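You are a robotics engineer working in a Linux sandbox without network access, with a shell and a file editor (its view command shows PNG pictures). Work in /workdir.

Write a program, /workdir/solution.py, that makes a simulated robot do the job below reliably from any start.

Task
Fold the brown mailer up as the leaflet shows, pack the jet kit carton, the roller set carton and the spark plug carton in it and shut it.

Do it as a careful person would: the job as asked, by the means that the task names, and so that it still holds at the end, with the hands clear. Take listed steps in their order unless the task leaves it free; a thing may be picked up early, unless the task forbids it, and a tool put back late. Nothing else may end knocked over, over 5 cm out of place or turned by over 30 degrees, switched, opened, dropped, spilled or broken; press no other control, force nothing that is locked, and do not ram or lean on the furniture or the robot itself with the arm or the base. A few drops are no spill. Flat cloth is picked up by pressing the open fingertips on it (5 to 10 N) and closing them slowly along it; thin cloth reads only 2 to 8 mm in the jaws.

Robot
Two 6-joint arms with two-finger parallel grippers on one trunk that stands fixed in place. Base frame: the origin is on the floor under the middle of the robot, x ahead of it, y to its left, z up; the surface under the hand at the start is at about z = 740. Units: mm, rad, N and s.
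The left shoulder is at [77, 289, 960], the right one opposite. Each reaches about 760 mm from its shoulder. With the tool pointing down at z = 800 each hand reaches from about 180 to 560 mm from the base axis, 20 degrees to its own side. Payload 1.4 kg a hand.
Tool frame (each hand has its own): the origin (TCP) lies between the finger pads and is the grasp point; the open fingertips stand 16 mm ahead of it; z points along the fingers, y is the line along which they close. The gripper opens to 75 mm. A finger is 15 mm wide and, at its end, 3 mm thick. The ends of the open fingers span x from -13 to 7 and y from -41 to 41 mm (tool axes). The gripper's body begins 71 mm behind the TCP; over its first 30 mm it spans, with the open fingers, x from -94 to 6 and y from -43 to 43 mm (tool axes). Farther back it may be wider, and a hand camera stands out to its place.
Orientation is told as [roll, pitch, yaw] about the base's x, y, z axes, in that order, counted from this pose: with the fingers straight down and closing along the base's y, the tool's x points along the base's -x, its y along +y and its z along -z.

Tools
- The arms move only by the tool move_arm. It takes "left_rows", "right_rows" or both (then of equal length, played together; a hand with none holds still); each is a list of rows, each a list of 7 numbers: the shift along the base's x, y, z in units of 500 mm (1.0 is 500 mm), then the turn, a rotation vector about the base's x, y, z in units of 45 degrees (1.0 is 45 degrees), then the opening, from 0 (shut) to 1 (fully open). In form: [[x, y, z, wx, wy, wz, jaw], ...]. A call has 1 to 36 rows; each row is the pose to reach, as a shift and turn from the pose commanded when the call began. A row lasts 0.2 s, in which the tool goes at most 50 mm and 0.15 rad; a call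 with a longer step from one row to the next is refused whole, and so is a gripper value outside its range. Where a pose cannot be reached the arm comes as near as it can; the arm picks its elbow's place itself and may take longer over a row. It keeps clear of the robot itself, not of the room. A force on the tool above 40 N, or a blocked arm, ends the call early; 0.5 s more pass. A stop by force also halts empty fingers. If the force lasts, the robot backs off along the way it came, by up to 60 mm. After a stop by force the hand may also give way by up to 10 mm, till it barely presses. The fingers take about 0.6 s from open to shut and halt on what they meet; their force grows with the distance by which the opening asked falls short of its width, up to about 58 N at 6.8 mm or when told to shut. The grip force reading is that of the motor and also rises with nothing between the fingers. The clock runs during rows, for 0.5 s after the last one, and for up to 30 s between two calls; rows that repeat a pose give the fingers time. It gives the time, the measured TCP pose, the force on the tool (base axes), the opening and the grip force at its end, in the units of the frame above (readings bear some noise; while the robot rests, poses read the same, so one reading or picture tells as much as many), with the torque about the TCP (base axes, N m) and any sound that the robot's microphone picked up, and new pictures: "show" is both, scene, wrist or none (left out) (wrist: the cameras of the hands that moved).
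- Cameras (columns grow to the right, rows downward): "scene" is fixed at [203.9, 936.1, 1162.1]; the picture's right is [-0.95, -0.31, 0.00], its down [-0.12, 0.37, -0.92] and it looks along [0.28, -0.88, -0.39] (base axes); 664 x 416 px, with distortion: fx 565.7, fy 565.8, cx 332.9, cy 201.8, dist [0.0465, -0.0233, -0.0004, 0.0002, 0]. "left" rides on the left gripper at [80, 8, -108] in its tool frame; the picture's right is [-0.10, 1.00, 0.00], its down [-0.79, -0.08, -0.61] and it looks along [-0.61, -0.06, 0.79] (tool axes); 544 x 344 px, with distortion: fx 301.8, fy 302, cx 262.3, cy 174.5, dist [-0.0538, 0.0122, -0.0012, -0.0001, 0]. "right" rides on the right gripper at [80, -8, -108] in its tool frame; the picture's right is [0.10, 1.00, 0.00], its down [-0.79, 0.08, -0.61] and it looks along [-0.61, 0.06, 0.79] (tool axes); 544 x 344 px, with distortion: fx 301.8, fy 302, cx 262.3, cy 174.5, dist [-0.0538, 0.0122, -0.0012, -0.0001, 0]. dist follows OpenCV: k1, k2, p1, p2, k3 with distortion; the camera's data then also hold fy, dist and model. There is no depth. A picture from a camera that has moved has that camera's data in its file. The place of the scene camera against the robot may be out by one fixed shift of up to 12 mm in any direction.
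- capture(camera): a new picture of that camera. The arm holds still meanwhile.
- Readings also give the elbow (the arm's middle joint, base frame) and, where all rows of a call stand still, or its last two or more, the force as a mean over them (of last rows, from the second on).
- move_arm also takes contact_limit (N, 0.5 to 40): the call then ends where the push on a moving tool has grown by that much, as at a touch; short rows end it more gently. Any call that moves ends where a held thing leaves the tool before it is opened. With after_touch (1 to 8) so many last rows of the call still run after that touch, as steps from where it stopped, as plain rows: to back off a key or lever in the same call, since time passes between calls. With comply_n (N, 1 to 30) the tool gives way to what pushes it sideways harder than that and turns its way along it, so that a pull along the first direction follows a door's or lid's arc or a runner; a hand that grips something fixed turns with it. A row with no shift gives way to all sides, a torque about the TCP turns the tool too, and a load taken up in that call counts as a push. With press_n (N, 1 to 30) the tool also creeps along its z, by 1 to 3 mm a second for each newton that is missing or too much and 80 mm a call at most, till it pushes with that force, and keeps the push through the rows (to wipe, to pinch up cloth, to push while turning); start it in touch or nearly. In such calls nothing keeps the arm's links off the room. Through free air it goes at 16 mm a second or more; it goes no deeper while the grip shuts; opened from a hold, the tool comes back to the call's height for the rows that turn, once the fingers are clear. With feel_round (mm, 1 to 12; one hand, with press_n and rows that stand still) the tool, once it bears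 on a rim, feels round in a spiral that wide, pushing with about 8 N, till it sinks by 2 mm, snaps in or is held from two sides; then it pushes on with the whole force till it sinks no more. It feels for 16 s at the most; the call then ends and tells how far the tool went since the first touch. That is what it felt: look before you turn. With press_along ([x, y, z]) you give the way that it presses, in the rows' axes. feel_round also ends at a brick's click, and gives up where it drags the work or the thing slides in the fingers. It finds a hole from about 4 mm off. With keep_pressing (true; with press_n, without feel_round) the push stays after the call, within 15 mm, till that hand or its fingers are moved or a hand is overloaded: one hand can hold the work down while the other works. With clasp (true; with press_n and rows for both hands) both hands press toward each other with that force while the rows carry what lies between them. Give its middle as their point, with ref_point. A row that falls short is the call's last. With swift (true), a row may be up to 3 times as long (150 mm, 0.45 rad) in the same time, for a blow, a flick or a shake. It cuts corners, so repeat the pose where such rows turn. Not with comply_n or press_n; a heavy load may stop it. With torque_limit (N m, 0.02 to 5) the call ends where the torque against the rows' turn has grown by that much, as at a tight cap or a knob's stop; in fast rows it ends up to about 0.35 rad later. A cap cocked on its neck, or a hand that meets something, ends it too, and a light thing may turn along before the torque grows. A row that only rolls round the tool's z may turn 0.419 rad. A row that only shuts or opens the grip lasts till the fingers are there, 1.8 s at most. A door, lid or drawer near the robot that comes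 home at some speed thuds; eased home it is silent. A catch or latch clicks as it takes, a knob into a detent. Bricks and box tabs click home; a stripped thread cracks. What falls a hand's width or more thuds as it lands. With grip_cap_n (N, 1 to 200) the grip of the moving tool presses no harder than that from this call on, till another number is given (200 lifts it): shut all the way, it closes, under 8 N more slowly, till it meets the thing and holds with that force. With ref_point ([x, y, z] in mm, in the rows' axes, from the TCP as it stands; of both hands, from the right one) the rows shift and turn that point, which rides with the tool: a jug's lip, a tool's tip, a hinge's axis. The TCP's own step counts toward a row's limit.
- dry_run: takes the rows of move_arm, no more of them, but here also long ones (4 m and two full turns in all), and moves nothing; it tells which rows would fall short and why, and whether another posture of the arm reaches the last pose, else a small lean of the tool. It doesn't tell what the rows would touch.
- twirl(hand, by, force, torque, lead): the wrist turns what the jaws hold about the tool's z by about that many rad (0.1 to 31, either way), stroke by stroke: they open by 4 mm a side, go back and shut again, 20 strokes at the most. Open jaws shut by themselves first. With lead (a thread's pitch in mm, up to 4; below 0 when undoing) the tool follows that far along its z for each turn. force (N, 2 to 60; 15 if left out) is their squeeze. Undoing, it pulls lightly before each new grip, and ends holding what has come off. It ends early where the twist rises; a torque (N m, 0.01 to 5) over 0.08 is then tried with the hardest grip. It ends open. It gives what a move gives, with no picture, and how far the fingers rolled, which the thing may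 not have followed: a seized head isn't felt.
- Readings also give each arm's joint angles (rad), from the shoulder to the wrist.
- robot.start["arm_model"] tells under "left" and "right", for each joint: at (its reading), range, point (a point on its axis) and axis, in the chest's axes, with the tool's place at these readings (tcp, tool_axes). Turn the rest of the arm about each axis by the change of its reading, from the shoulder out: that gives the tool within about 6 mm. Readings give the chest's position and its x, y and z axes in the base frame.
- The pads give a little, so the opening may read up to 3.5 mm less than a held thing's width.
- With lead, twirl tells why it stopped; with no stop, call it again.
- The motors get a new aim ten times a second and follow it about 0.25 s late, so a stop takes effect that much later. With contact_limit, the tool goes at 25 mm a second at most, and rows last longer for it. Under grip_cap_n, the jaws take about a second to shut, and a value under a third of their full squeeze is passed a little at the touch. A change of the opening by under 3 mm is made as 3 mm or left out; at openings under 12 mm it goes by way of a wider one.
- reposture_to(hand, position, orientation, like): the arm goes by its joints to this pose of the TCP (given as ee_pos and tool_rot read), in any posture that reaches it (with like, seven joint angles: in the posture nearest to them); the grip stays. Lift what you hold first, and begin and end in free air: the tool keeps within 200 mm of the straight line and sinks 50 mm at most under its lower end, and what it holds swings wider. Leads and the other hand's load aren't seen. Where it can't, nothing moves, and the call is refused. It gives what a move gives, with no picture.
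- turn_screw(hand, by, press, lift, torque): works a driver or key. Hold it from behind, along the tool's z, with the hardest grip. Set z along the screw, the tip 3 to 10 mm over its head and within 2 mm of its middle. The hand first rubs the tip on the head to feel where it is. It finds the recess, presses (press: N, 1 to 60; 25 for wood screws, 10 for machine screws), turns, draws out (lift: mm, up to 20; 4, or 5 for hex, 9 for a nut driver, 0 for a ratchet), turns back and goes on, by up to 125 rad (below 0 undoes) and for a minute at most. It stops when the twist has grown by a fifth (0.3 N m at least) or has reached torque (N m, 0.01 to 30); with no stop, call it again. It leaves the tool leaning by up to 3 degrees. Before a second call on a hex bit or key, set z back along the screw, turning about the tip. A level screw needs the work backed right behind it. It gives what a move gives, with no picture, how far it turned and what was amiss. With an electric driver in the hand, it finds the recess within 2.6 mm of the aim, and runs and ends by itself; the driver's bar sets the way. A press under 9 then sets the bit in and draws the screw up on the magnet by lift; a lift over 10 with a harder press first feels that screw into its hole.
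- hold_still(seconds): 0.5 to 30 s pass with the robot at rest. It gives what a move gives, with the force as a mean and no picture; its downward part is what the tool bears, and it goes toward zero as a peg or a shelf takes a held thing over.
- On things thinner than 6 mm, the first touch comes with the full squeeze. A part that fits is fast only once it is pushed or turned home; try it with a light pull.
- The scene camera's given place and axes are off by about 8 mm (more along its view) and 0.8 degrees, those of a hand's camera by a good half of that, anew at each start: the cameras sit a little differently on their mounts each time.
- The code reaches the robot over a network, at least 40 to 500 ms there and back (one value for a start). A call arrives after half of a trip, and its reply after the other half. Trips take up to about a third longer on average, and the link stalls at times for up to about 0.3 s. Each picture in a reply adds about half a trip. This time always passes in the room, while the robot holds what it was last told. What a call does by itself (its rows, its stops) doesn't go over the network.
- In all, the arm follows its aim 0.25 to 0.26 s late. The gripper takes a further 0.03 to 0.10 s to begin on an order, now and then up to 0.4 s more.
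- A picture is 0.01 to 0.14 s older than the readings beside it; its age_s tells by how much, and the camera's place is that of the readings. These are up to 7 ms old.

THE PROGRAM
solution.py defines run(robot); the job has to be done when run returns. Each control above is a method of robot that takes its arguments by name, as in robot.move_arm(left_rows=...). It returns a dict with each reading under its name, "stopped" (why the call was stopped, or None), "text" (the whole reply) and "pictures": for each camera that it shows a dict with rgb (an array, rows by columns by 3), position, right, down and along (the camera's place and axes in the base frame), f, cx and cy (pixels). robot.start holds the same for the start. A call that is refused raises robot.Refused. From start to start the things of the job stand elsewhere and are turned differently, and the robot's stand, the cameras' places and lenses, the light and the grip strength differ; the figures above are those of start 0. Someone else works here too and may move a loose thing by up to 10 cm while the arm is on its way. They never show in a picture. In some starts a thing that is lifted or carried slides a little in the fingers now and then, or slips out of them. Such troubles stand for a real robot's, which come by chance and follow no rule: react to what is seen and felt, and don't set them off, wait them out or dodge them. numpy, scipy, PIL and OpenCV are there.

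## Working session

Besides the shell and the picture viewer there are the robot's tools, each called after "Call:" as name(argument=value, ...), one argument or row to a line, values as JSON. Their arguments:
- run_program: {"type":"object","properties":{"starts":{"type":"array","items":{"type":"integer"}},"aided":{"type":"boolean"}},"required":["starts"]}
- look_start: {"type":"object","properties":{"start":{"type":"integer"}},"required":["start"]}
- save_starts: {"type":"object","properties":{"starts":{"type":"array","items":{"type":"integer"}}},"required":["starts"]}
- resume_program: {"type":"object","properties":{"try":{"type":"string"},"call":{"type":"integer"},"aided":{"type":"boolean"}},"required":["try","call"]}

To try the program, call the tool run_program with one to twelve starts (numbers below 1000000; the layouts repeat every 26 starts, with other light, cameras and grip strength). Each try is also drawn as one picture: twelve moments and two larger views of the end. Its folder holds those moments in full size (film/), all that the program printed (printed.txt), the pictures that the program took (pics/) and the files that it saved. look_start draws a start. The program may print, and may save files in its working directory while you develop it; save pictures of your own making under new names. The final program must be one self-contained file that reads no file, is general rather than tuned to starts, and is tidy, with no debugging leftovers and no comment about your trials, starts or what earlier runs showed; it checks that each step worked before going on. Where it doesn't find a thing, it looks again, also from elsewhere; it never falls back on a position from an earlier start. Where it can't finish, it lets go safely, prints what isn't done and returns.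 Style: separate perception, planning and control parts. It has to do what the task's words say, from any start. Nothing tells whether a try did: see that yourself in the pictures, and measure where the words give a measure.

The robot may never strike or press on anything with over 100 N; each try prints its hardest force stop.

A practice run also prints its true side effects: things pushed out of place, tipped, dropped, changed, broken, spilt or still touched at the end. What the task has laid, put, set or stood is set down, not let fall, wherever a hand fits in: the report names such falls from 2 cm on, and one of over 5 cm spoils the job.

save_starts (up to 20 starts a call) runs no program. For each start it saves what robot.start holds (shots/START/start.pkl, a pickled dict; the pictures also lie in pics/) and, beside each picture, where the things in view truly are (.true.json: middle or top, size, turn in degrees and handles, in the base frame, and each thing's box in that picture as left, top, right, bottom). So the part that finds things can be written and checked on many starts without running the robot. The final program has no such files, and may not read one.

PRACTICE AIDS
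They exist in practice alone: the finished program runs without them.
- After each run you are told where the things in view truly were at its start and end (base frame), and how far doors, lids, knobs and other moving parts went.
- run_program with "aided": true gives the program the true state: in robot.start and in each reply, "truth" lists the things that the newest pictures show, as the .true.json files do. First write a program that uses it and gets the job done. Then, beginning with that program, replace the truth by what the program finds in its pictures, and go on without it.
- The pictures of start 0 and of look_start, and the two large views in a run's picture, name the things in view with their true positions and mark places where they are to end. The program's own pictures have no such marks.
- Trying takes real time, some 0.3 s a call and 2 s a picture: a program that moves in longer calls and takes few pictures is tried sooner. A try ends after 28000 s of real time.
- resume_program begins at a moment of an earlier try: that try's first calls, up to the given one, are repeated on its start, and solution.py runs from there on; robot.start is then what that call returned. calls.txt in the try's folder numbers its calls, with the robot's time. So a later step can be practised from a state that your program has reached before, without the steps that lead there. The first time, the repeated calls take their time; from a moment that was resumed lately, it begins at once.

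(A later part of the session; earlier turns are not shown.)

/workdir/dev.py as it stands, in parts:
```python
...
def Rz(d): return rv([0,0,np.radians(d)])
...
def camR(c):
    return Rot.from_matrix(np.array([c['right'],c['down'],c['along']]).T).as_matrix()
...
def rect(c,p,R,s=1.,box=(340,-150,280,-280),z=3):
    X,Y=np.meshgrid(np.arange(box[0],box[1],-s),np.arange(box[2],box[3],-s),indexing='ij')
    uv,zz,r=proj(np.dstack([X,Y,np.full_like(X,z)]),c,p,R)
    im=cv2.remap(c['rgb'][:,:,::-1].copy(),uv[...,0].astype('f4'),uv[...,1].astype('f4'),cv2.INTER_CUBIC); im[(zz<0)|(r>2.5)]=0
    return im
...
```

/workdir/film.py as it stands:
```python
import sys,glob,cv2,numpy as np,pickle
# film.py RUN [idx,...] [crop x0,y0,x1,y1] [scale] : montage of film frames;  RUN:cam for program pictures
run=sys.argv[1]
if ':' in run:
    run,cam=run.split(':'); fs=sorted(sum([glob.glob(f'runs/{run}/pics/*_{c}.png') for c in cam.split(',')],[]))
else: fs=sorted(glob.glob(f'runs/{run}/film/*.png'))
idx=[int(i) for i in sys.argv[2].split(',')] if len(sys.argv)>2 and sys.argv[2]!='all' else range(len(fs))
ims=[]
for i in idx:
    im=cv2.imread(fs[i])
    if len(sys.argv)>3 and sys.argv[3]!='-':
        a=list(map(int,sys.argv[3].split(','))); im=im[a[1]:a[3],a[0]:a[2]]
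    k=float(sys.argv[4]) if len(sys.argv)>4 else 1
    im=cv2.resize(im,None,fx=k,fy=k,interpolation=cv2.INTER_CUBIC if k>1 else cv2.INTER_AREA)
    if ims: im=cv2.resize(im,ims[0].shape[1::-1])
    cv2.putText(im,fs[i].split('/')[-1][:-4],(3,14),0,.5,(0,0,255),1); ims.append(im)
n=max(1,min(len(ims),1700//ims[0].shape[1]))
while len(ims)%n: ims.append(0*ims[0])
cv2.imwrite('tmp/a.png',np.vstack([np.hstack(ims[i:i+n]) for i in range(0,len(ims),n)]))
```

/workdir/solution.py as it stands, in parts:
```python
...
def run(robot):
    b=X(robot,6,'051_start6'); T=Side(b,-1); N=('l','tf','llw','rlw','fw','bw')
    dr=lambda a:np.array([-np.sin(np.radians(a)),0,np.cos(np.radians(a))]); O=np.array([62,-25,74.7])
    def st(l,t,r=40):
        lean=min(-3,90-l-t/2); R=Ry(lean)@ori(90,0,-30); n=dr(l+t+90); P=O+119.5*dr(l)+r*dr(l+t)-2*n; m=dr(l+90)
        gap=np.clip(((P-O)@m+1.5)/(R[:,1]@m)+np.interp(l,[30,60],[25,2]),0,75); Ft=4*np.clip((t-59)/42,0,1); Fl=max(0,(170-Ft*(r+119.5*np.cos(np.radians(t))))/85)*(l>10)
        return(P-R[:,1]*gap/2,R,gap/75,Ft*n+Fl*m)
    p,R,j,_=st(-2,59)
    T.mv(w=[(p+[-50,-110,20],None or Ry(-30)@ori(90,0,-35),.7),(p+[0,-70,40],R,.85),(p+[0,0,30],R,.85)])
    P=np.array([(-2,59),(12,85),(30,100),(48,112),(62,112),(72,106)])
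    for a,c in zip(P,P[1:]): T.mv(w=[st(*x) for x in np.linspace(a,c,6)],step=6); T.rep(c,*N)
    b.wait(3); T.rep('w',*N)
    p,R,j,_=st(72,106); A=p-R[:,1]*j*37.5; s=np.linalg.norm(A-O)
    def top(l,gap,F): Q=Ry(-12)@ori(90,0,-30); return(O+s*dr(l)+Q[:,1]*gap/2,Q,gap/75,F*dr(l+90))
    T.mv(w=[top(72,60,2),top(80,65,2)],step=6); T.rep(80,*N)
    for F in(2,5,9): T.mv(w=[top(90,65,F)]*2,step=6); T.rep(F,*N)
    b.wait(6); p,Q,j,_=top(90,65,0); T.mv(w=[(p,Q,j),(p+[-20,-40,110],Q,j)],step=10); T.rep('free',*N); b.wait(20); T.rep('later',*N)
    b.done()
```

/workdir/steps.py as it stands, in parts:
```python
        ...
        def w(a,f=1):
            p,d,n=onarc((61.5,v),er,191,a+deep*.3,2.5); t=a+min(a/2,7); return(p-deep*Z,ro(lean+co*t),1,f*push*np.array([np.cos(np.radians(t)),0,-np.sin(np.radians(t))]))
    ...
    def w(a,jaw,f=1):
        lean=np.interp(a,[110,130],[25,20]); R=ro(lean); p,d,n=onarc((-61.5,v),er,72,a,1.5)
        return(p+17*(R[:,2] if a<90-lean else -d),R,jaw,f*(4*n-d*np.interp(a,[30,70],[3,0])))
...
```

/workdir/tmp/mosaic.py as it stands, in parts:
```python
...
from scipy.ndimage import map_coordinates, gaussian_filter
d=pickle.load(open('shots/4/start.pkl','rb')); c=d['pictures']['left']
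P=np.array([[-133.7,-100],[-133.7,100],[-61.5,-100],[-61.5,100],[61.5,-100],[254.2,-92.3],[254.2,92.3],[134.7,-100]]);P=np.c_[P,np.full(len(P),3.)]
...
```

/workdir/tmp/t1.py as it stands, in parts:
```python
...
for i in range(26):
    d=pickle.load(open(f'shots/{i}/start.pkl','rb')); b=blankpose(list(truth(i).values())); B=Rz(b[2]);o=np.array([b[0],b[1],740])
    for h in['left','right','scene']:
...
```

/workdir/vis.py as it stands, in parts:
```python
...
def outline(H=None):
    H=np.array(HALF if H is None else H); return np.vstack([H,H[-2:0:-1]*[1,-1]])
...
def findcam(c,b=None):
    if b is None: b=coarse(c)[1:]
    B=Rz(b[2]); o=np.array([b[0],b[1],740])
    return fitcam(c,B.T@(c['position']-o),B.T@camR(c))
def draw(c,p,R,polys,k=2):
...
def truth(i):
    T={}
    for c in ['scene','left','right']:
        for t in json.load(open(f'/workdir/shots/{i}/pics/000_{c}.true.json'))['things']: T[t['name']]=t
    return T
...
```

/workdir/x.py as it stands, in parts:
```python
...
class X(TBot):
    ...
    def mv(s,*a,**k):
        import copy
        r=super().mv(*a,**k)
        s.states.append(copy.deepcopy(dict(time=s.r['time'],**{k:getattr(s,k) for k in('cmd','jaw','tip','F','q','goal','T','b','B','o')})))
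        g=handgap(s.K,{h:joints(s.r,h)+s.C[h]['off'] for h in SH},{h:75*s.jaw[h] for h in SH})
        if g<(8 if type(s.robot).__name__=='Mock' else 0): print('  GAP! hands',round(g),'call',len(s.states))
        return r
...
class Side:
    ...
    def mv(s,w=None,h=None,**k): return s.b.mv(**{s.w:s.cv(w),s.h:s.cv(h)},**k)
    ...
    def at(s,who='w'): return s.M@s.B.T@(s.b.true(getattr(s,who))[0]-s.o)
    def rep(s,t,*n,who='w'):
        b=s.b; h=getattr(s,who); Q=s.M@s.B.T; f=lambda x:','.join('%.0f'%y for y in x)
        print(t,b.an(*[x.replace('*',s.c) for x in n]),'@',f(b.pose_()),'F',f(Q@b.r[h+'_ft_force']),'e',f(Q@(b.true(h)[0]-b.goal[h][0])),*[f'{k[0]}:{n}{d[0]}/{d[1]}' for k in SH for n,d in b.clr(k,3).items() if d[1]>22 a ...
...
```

```bash
cd /workdir && cat >> x.py <<'E'
def sweep(S,path,n=2,cap=6,rep=None,I=None):
    I=np.zeros(3) if I is None else I
    for i in range(0,len(path),n):
        P=path[i:i+n]
        for k in range(3):
            S.mv(w=[(*w[:3],np.array(w[3])+I) for w in (P if k==0 else P[-1:])],step=8)
            e=P[-1][0]-S.at(); I=I+.15*e; I*=min(1,cap/np.linalg.norm(I))
            if np.linalg.norm(e)<5: break
        if rep and (i//n)%3==2: S.rep(I.round(1),*rep)
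    return I
E
python3 - <<'E'
s=open('/workdir/solution.py').read()
a=s.index("    for a,c in zip(P,P[1:])"); c=s.index("    p,R,j,_=st(72")
s=s[:a]+"    I=sweep(T,[st(*x) for a,c in zip(P,P[1:]) for x in np.linspace(a,c,7)[1:]],rep=N)\n"+s[c:]
s=s.replace("T.mv(w=[top(72,60,2),top(80,65,2)],step=6); T.rep(80,*N)","sweep(T,[top(l,62,2.5) for l in np.linspace(72,88,6)],1,rep=N)").replace("in(2,5,9)","in(4,8)")
open('/workdir/solution.py','w').write(s)
E
python3 mock.py 051_start6 249
```

```text
mock ok 35 calls
```

Call:
resume_program(
  try="runs/051_start6",
  call=249,
  aided=true,
)

```text
start 6: the program ran to its end; ended at 696 s after 38 calls; force stops 0; side effects: none; picture: runs/054_start6/film.png
truly, at the start (base frame, mm): brown mailer middle [373.0, 85.0, 741.0], turned -98.0 degrees; jet kit carton middle [424.0, 412.0, 748.0], turned 46.0 degrees; brown mailer inside top [377.0, 85.0, 743.0], turned -98.0 degrees; roller set carton middle [499.0, -298.0, 749.0], turned 95.0 degrees; spark plug carton middle [353.0, -313.0, 750.0], turned 102.0 degrees; brown mailer right inner wall middle [344.0, -132.0, 741.0], turned to 0.0 degrees (shut 90.0, open 0.0); brown mailer front wall middle [276.0, 98.0, 741.0], turned to 0.0 degrees (shut 90.0, open 0.0); brown mailer right wall top middle [349.0, -93.0, 741.0], turned to 0.0 degrees (shut 90.0, open 0.0); brown mailer right outer wall middle [355.0, -53.0, 741.0], turned to 0.0 degrees (shut 90.0, open 0.0); brown mailer right front ear middle [260.0, -28.0, 741.0], turned to -0.0 degrees (shut 90.0, open 0.0); brown mailer left front ear middle [295.0, 225.0, 741.0], turned to -0.0 degrees (shut 90.0, open 0.0); brown mailer left outer wall middle [392.0, 224.0, 741.0],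 turned to 0.0 degrees (shut 90.0, open 0.0); brown mailer right back ear middle [452.0, -54.0, 741.0], turned to 0.0 degrees (shut 90.0, open 0.0); brown mailer back wall middle [471.0, 72.0, 741.0], turned to -0.0 degrees (shut 90.0, open 0.0); brown mailer left wall top middle [397.0, 264.0, 741.0], turned to 0.0 degrees (shut 90.0, open 0.0); brown mailer left back ear middle [486.0, 199.0, 741.0], turned to 0.0 degrees (shut 90.0, open 0.0)
truly, at the end (base frame, mm): brown mailer middle [410.0, -25.0, 741.0], turned -92.0 degrees; jet kit carton middle [424.0, 412.0, 748.0], turned 46.0 degrees; brown mailer inside top [414.0, -25.0, 743.0], turned -92.0 degrees; roller set carton middle [499.0, -298.0, 749.0], turned 95.0 degrees; spark plug carton middle [353.0, -313.0, 750.0], turned 102.0 degrees; brown mailer left wall top middle [414.0, 75.0, 815.0], turned to 80.5 degrees (shut 90.0, open 0.0); brown mailer left outer wall middle [414.0, 78.0, 778.0], turned to 89.7 degrees (shut 90.0, open 0.0); brown mailer left lid wing middle [415.0, 61.0, 786.0], turned to 103.1 degrees (shut 90.0, open 0.0); brown mailer left inner wall middle [414.0, 71.0, 780.0], turned to 98.9 degrees (shut 90.0, open 0.0); brown mailer left front ear middle [380.0, 76.0, 777.0], turned to 89.6 degrees (shut 90.0, open 0.0); brown mailer lid middle [411.0, -25.0, 812.0], turned to 91.3 degrees (shut 90.0, open 0.0); brown mailer tuck flap middle [352.0, -23.0, 777.0], turned to 88.3 degrees (shut 90.0, open 0.0); brown mailer front wall middle [349.0, -23.0, 778.0], turned to 89.3 degrees (shut 90.0, open 0.0); brown mailer right wall top middle [407.0, -125.0, 815.0], turned to 83.5 degrees (shut 90.0, open 0.0); brown mailer back wall middle [471.0, -27.0, 778.0], turned to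 90.9 degrees (shut 90.0, open 0.0); brown mailer right front ear middle [373.0, -124.0, 777.0], turned to 89.6 degrees (shut 90.0, open 0.0)
truly, parts that move: brown mailer right inner wall turns from 90 (shut) to 0 (open) degrees: 0 at the start, 0 to 95.9 on the way, 95.9 at the end; brown mailer front wall turns from 90 (shut) to 0 (open) degrees: 0 at the start, 0 to 89.4 on the way, 89.3 at the end; brown mailer right wall top turns from 90 (shut) to 0 (open) degrees: 0 at the start, 0 to 83.5 on the way, 83.5 at the end; brown mailer right outer wall turns from 90 (shut) to 0 (open) degrees: 0 at the start, 0 to 0 on the way, 0 at the end; brown mailer right front ear turns from 90 (shut) to 0 (open) degrees: -0 at the start, -0 to 89.6 on the way, 89.6 at the end; brown mailer left front ear turns from 90 (shut) to 0 (open) degrees: -0 at the start, -0 to 89.6 on the way, 89.6 at the end; brown mailer left outer wall turns from 90 (shut) to 0 (open) degrees: 0 at the start, 0 to 89.7 on the way, 89.7 at the end; brown mailer right back ear turns from 90 (shut) to 0 (open) degrees: 0 at the start, 0 to 0 on the way, 0 at the end
[0.3 0.6 0.5] l9 tf88 llw103 rlw98 fw89 bw91 @ 414,-22,-0,0 F 5,-0,3 e 0,-0,-2
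[-1.   0.7  0.4] l24 tf101 llw103 rlw98 fw89 bw91 @ 414,-22,-0,0 F 2,0,3 e 2,-0,1
[-3.4  0.3  0.1] l39 tf114 llw103 rlw98 fw89 bw91 @ 413,-23,-1,0 F 5,2,2 e 0,0,-1
  > stopped in row 2 (right hand): the held thing left the tool; the commanded pose is now the measured one
[-2.1  0.1  1.8] l59 tf107 llw103 rlw98 fw89 bw91 @ 419,-22,-0,0 F -3,-3,2 e 2,1,2
[-4.2 -0.6 -0.9] l67 tf105 llw103 rlw98 fw89 bw91 @ 420,-22,0,0 F 1,1,4 e 3,1,4
[-0.4 -0.1  0.3] l78 tf100 llw103 rlw98 fw89 bw91 @ 413,-23,-2,0 F 1,1,3 e 0,0,-1
[-0.4 -0.4  0.7] l87 tf92 llw103 rlw98 fw89 bw91 @ 412,-24,-2,0 F 1,-0,3 e 0,0,1
4 l91 tf88 llw103 rlw98 fw89 bw91 @ 410,-25,-2,0 F 1,-0,4 e -1,-2,-2
8 l91 tf88 llw103 rlw98 fw89 bw91 @ 410,-25,-2,0 F -0,0,10 e -1,-2,-3
free l91 tf88 llw103 rlw98 fw89 bw91 @ 410,-25,-2,0 F -1,1,-1 e -4,-1,-6
later l91 tf88 llw103 rlw98 fw89 bw91 @ 410,-25,-2,0 F -1,0,-0 e -4,-1,-6
```

```bash
cd /workdir && cp solution.py tmp/close_exp.py
ls -la --time-style=full-iso runs/054_start6 runs/053_start6 | cut -c30-120 | head -24; python3 film.py 054_start6 11 - 1.3
```

```text
096 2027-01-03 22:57:45.595088460 +0000 .
096 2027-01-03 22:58:14.807089857 +0000 ..
480 1970-01-01 00:00:00.000000000 +0000 calls.txt
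096 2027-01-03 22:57:45.583088459 +0000 film
775 1970-01-01 00:00:00.000000000 +0000 film.png
510 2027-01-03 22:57:00.359630685 +0000 log.pkl
015 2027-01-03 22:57:00.355086297 +0000 printed.txt
372 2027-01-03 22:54:44.944878052 +0000 solution.py
959 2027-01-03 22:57:00.360980927 +0000 state.pkl



4096 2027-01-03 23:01:00.591097782 +0000 .
4096 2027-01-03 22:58:14.807089857 +0000 ..
5879 1970-01-01 00:00:00.000000000 +0000 calls.txt
4096 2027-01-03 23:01:00.571097781 +0000 film
9762 1970-01-01 00:00:00.000000000 +0000 film.png
0429 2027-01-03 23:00:35.892469034 +0000 log.pkl
 963 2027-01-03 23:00:35.887096601 +0000 printed.txt
1339 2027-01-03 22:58:14.813580490 +0000 solution.py
7800 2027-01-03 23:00:35.895096601 +0000 state.pkl
```

View /workdir/tmp/a.png

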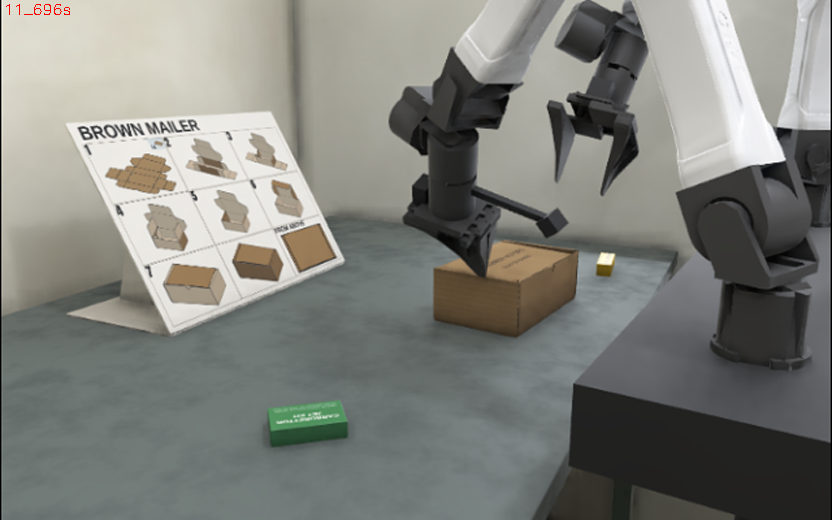

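```bash
cd /workdir && python3 - <<'E'
import glob,os,time
for d in sorted(glob.glob('runs/*')):
    try:
        f=lambda n:os.path.getmtime(d+'/'+n)
        c=open(d+'/calls.txt').read().strip().split('\n')[-1].split()
        if int(d[5:8])<14 or 36<int(d[5:8])<50: print(d[5:],time.strftime('%H:%M:%S',time.gmtime(f('solution.py'))),round(f('printed.txt')-f('solution.py')),round(f('.')-f('printed.txt')),c[0],c[1])
    except Exception as e: print(d,e)
E
```

```text
003_start6 14:03:51 51 23970 21 33.6
004_start3 14:07:55 121 23656 48 151.0
004_start6 14:07:55 147 23630 48 179.7
runs/005_start6 [Errno 2] No such file or directory: 'runs/005_start6/calls.txt'
006_start6 14:16:26 53 23216 57 76.5
007_start6 14:25:04 35 22716 13 19.3
008_start6 14:27:19 33 22583 14 17.2
009_start6 14:29:09 127 22378 50 66.1
010_start6 14:33:11 112 22152 57 68.5
011_start6 14:36:42 161 21895 48 95.2
012_start6 14:40:30 277 21547 78 161.9
013_start6 14:47:51 915 20472 76 602.4
037_start6 21:25:12 193 22 55 132.1
038_start6 21:29:52 351 11 108 259.5
039_start6 21:36:39 328 9 94 252.2
040_start6 21:44:08 504 35 134 351.2
041_start6 21:57:18 322 51 156 402.9
042_start6 22:03:59 149 41 159 407.0
043_start6 22:07:32 187 12 161 413.9
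044_start6 22:11:14 156 34 165 420.5
045_start6 22:15:06 202 15 172 436.3
046_start6 22:21:20 248 27 209 539.1
047_start6 22:26:31 156 27 201 511.1
048_start6 22:29:58 243 26 213 547.0
049_start6 22:35:00 259 22 229 574.9
```

```bash
cd /workdir
cat > tmp/lay.py <<'E'
import sys; sys.path.insert(0,'/workdir')
from vis import *
ims=[]; s=4.
for i in range(26):
    st=pickle.load(open(f'shots/{i}/start.pkl','rb')); c=st['pictures']['scene']; T=truth(i)
    im=rect(c,np.array(c['position']),camR(c),s,(900,0,650,-650),741)
    px=lambda P:np.round(np.c_[(650-P[:,1])/s,(900-P[:,0])/s]).astype('i4')
    for n,t in T.items():
        if 'carton' in n:
            a,b=t['size'][:2]; cv2.polylines(im,[px(np.array([(a,b),(a,-b),(-a,-b),(-a,b)])/2@Rz(t['yaw'])[:2,:2].T+t['centre'][:2])],1,(0,255,255))
    cv2.polylines(im,[px(outline()+[385,0])],1,(0,0,255))
    for y in(300,-300): cv2.circle(im,tuple(px(np.array([[60,y]]))[0]),4,(255,0,255),-1)
    cv2.putText(im,f"{i} {np.round(c['position']).astype(int)}",(2,12),0,.42,(0,255,255)); ims.append(im)
ims+=[0*im]*4
cv2.imwrite('tmp/a.png',np.vstack([np.hstack(ims[i:i+5]) for i in range(0,30,5)]))
E
python3 tmp/lay.py
```

```text
(no output)
```

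View /workdir/tmp/a.png

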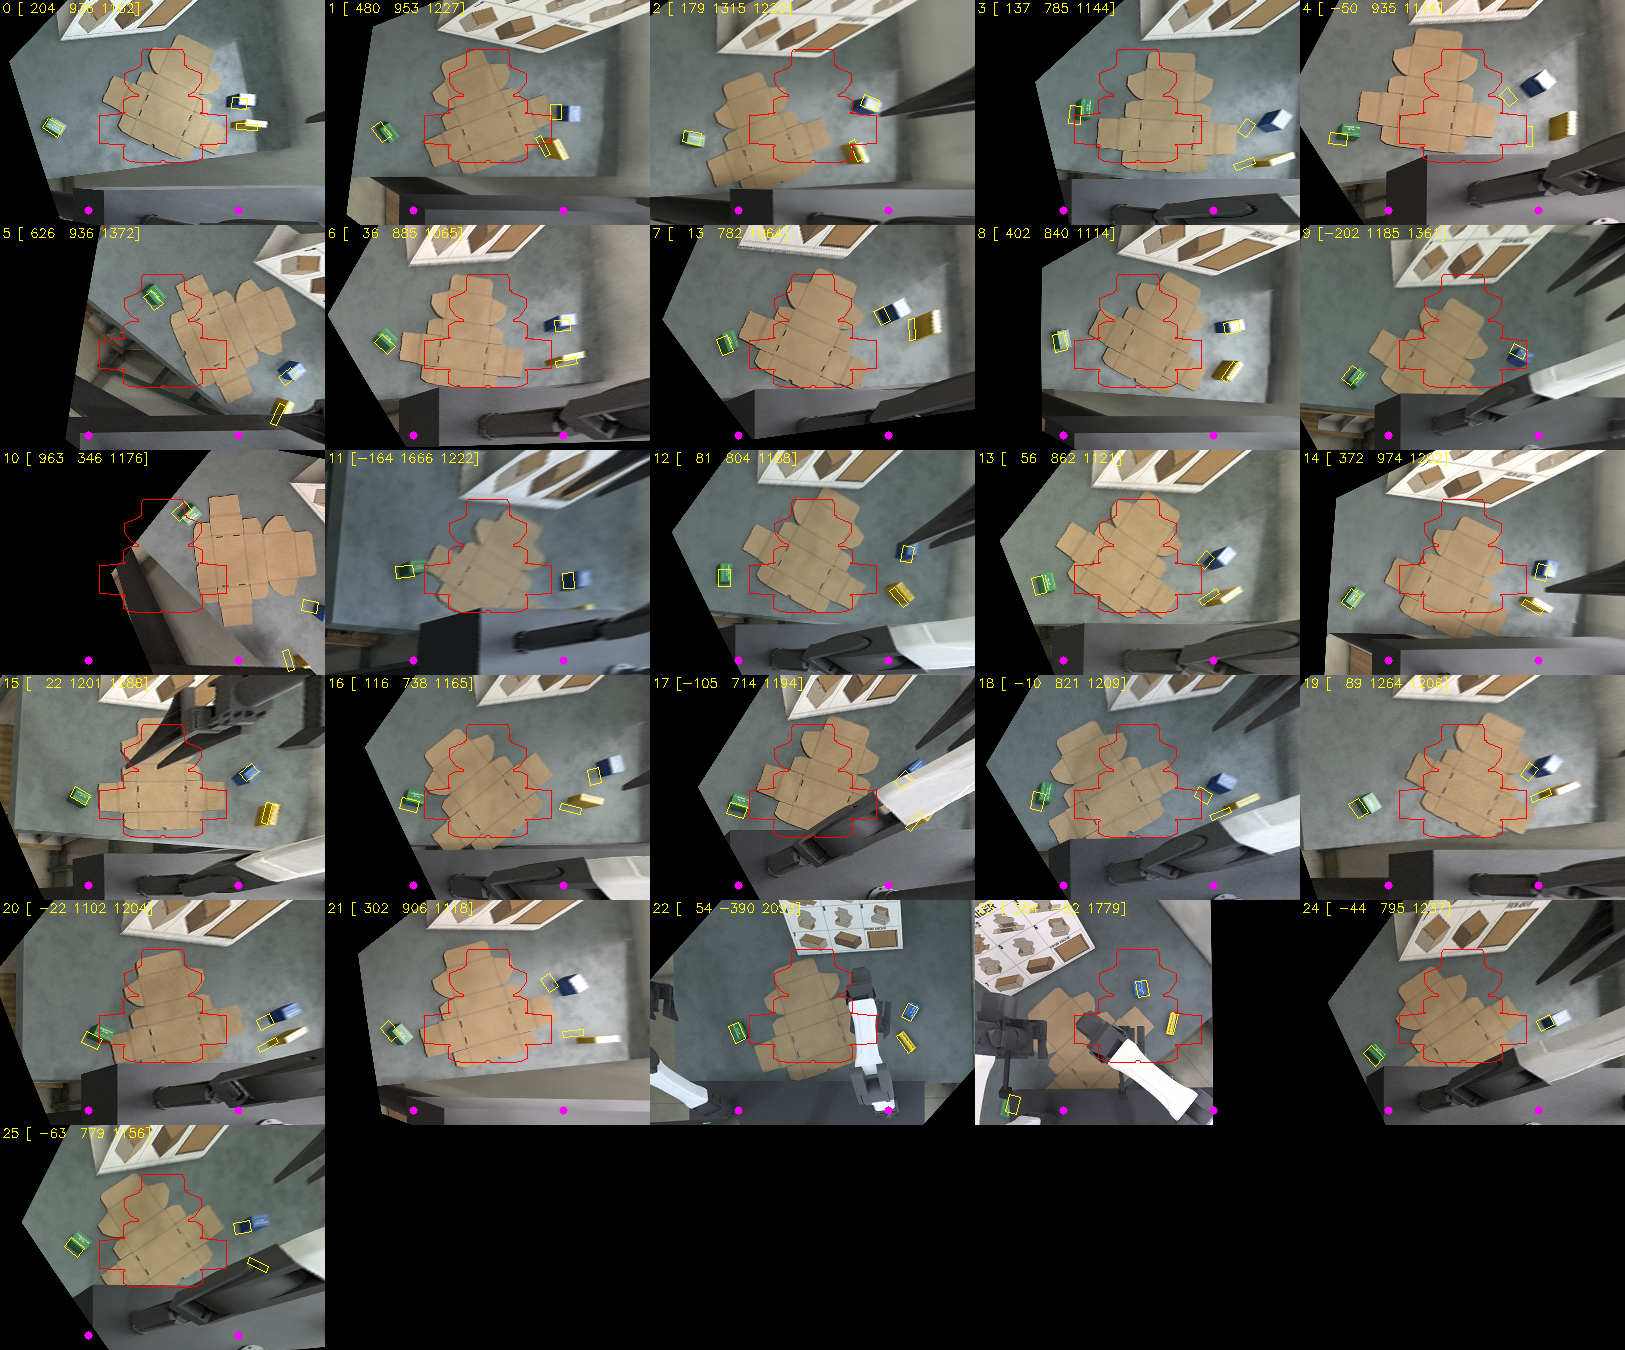

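```bash
cd /workdir && wc -l *.py tmp/*.py
```

```text
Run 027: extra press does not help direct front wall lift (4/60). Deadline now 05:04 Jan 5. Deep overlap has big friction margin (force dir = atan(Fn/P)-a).
Run 029: single-finger holder has no torsion capacity: push must point AT the holder, else blank turns. Real push = nominal - ~2.5N joint friction. mock.py now takes real call numbers.
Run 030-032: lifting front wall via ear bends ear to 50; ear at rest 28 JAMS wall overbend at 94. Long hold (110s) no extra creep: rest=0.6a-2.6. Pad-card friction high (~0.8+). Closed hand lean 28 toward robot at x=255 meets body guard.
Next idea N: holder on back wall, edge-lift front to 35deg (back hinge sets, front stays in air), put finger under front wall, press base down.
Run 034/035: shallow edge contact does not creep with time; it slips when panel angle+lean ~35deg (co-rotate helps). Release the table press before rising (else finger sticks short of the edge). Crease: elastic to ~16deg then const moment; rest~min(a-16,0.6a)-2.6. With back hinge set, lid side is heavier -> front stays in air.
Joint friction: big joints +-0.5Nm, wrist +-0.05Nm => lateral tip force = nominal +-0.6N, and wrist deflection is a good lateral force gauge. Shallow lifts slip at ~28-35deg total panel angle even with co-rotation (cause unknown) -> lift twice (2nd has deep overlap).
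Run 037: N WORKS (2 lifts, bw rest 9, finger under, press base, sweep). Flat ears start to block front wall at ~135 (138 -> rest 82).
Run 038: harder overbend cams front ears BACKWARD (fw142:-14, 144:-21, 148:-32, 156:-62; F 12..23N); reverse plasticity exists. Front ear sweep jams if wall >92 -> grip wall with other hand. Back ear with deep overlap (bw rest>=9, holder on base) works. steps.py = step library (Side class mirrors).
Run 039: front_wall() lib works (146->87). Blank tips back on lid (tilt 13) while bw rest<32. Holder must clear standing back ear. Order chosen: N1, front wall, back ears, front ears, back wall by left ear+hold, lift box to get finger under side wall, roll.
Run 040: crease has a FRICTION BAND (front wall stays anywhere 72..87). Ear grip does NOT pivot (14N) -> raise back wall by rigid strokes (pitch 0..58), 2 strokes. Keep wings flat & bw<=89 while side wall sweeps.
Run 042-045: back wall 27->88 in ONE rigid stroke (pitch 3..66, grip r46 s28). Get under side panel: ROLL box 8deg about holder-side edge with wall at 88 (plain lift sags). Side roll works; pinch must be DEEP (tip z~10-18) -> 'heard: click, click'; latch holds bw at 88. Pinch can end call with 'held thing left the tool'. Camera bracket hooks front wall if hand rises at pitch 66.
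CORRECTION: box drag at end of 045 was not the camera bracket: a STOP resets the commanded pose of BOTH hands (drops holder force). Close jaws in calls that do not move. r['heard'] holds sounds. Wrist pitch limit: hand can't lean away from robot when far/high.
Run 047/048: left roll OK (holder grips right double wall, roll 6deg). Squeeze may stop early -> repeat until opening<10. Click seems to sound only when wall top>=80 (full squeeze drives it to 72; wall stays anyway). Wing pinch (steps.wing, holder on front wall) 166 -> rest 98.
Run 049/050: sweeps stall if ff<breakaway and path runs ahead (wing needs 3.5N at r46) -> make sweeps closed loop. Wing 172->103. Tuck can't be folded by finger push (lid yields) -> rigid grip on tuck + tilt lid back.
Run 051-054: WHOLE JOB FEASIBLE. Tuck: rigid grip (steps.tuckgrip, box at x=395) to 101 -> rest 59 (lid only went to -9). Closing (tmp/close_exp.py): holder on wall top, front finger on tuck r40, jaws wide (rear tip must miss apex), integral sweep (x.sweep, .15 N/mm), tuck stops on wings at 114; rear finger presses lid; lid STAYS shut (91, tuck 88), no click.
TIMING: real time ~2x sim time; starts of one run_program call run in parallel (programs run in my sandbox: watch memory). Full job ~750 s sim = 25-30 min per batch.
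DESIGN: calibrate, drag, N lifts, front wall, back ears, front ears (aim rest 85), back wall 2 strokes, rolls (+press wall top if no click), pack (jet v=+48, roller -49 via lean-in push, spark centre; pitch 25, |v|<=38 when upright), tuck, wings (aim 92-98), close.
   77 cal.py
   95 dev.py
   19 film.py
   80 geo.py
   30 mock.py
   12 plot.py
   19 solution.py
  108 steps.py
   91 vis.py
   72 x.py
   19 tmp/close_exp.py
   20 tmp/g1.py
   20 tmp/g2.py
   15 tmp/lay.py
   19 tmp/mosaic.py
   48 tmp/n1.py
   44 tmp/n2.py
   11 tmp/t1.py
   15 tmp/t10.py
   10 tmp/t11.py
   39 tmp/t2.py
   15 tmp/t3.py
   32 tmp/t4.py
   12 tmp/t5.py
   24 tmp/t6.py
   19 tmp/t7.py
    8 tmp/t8.py
   16 tmp/t9.py
  989 total
```

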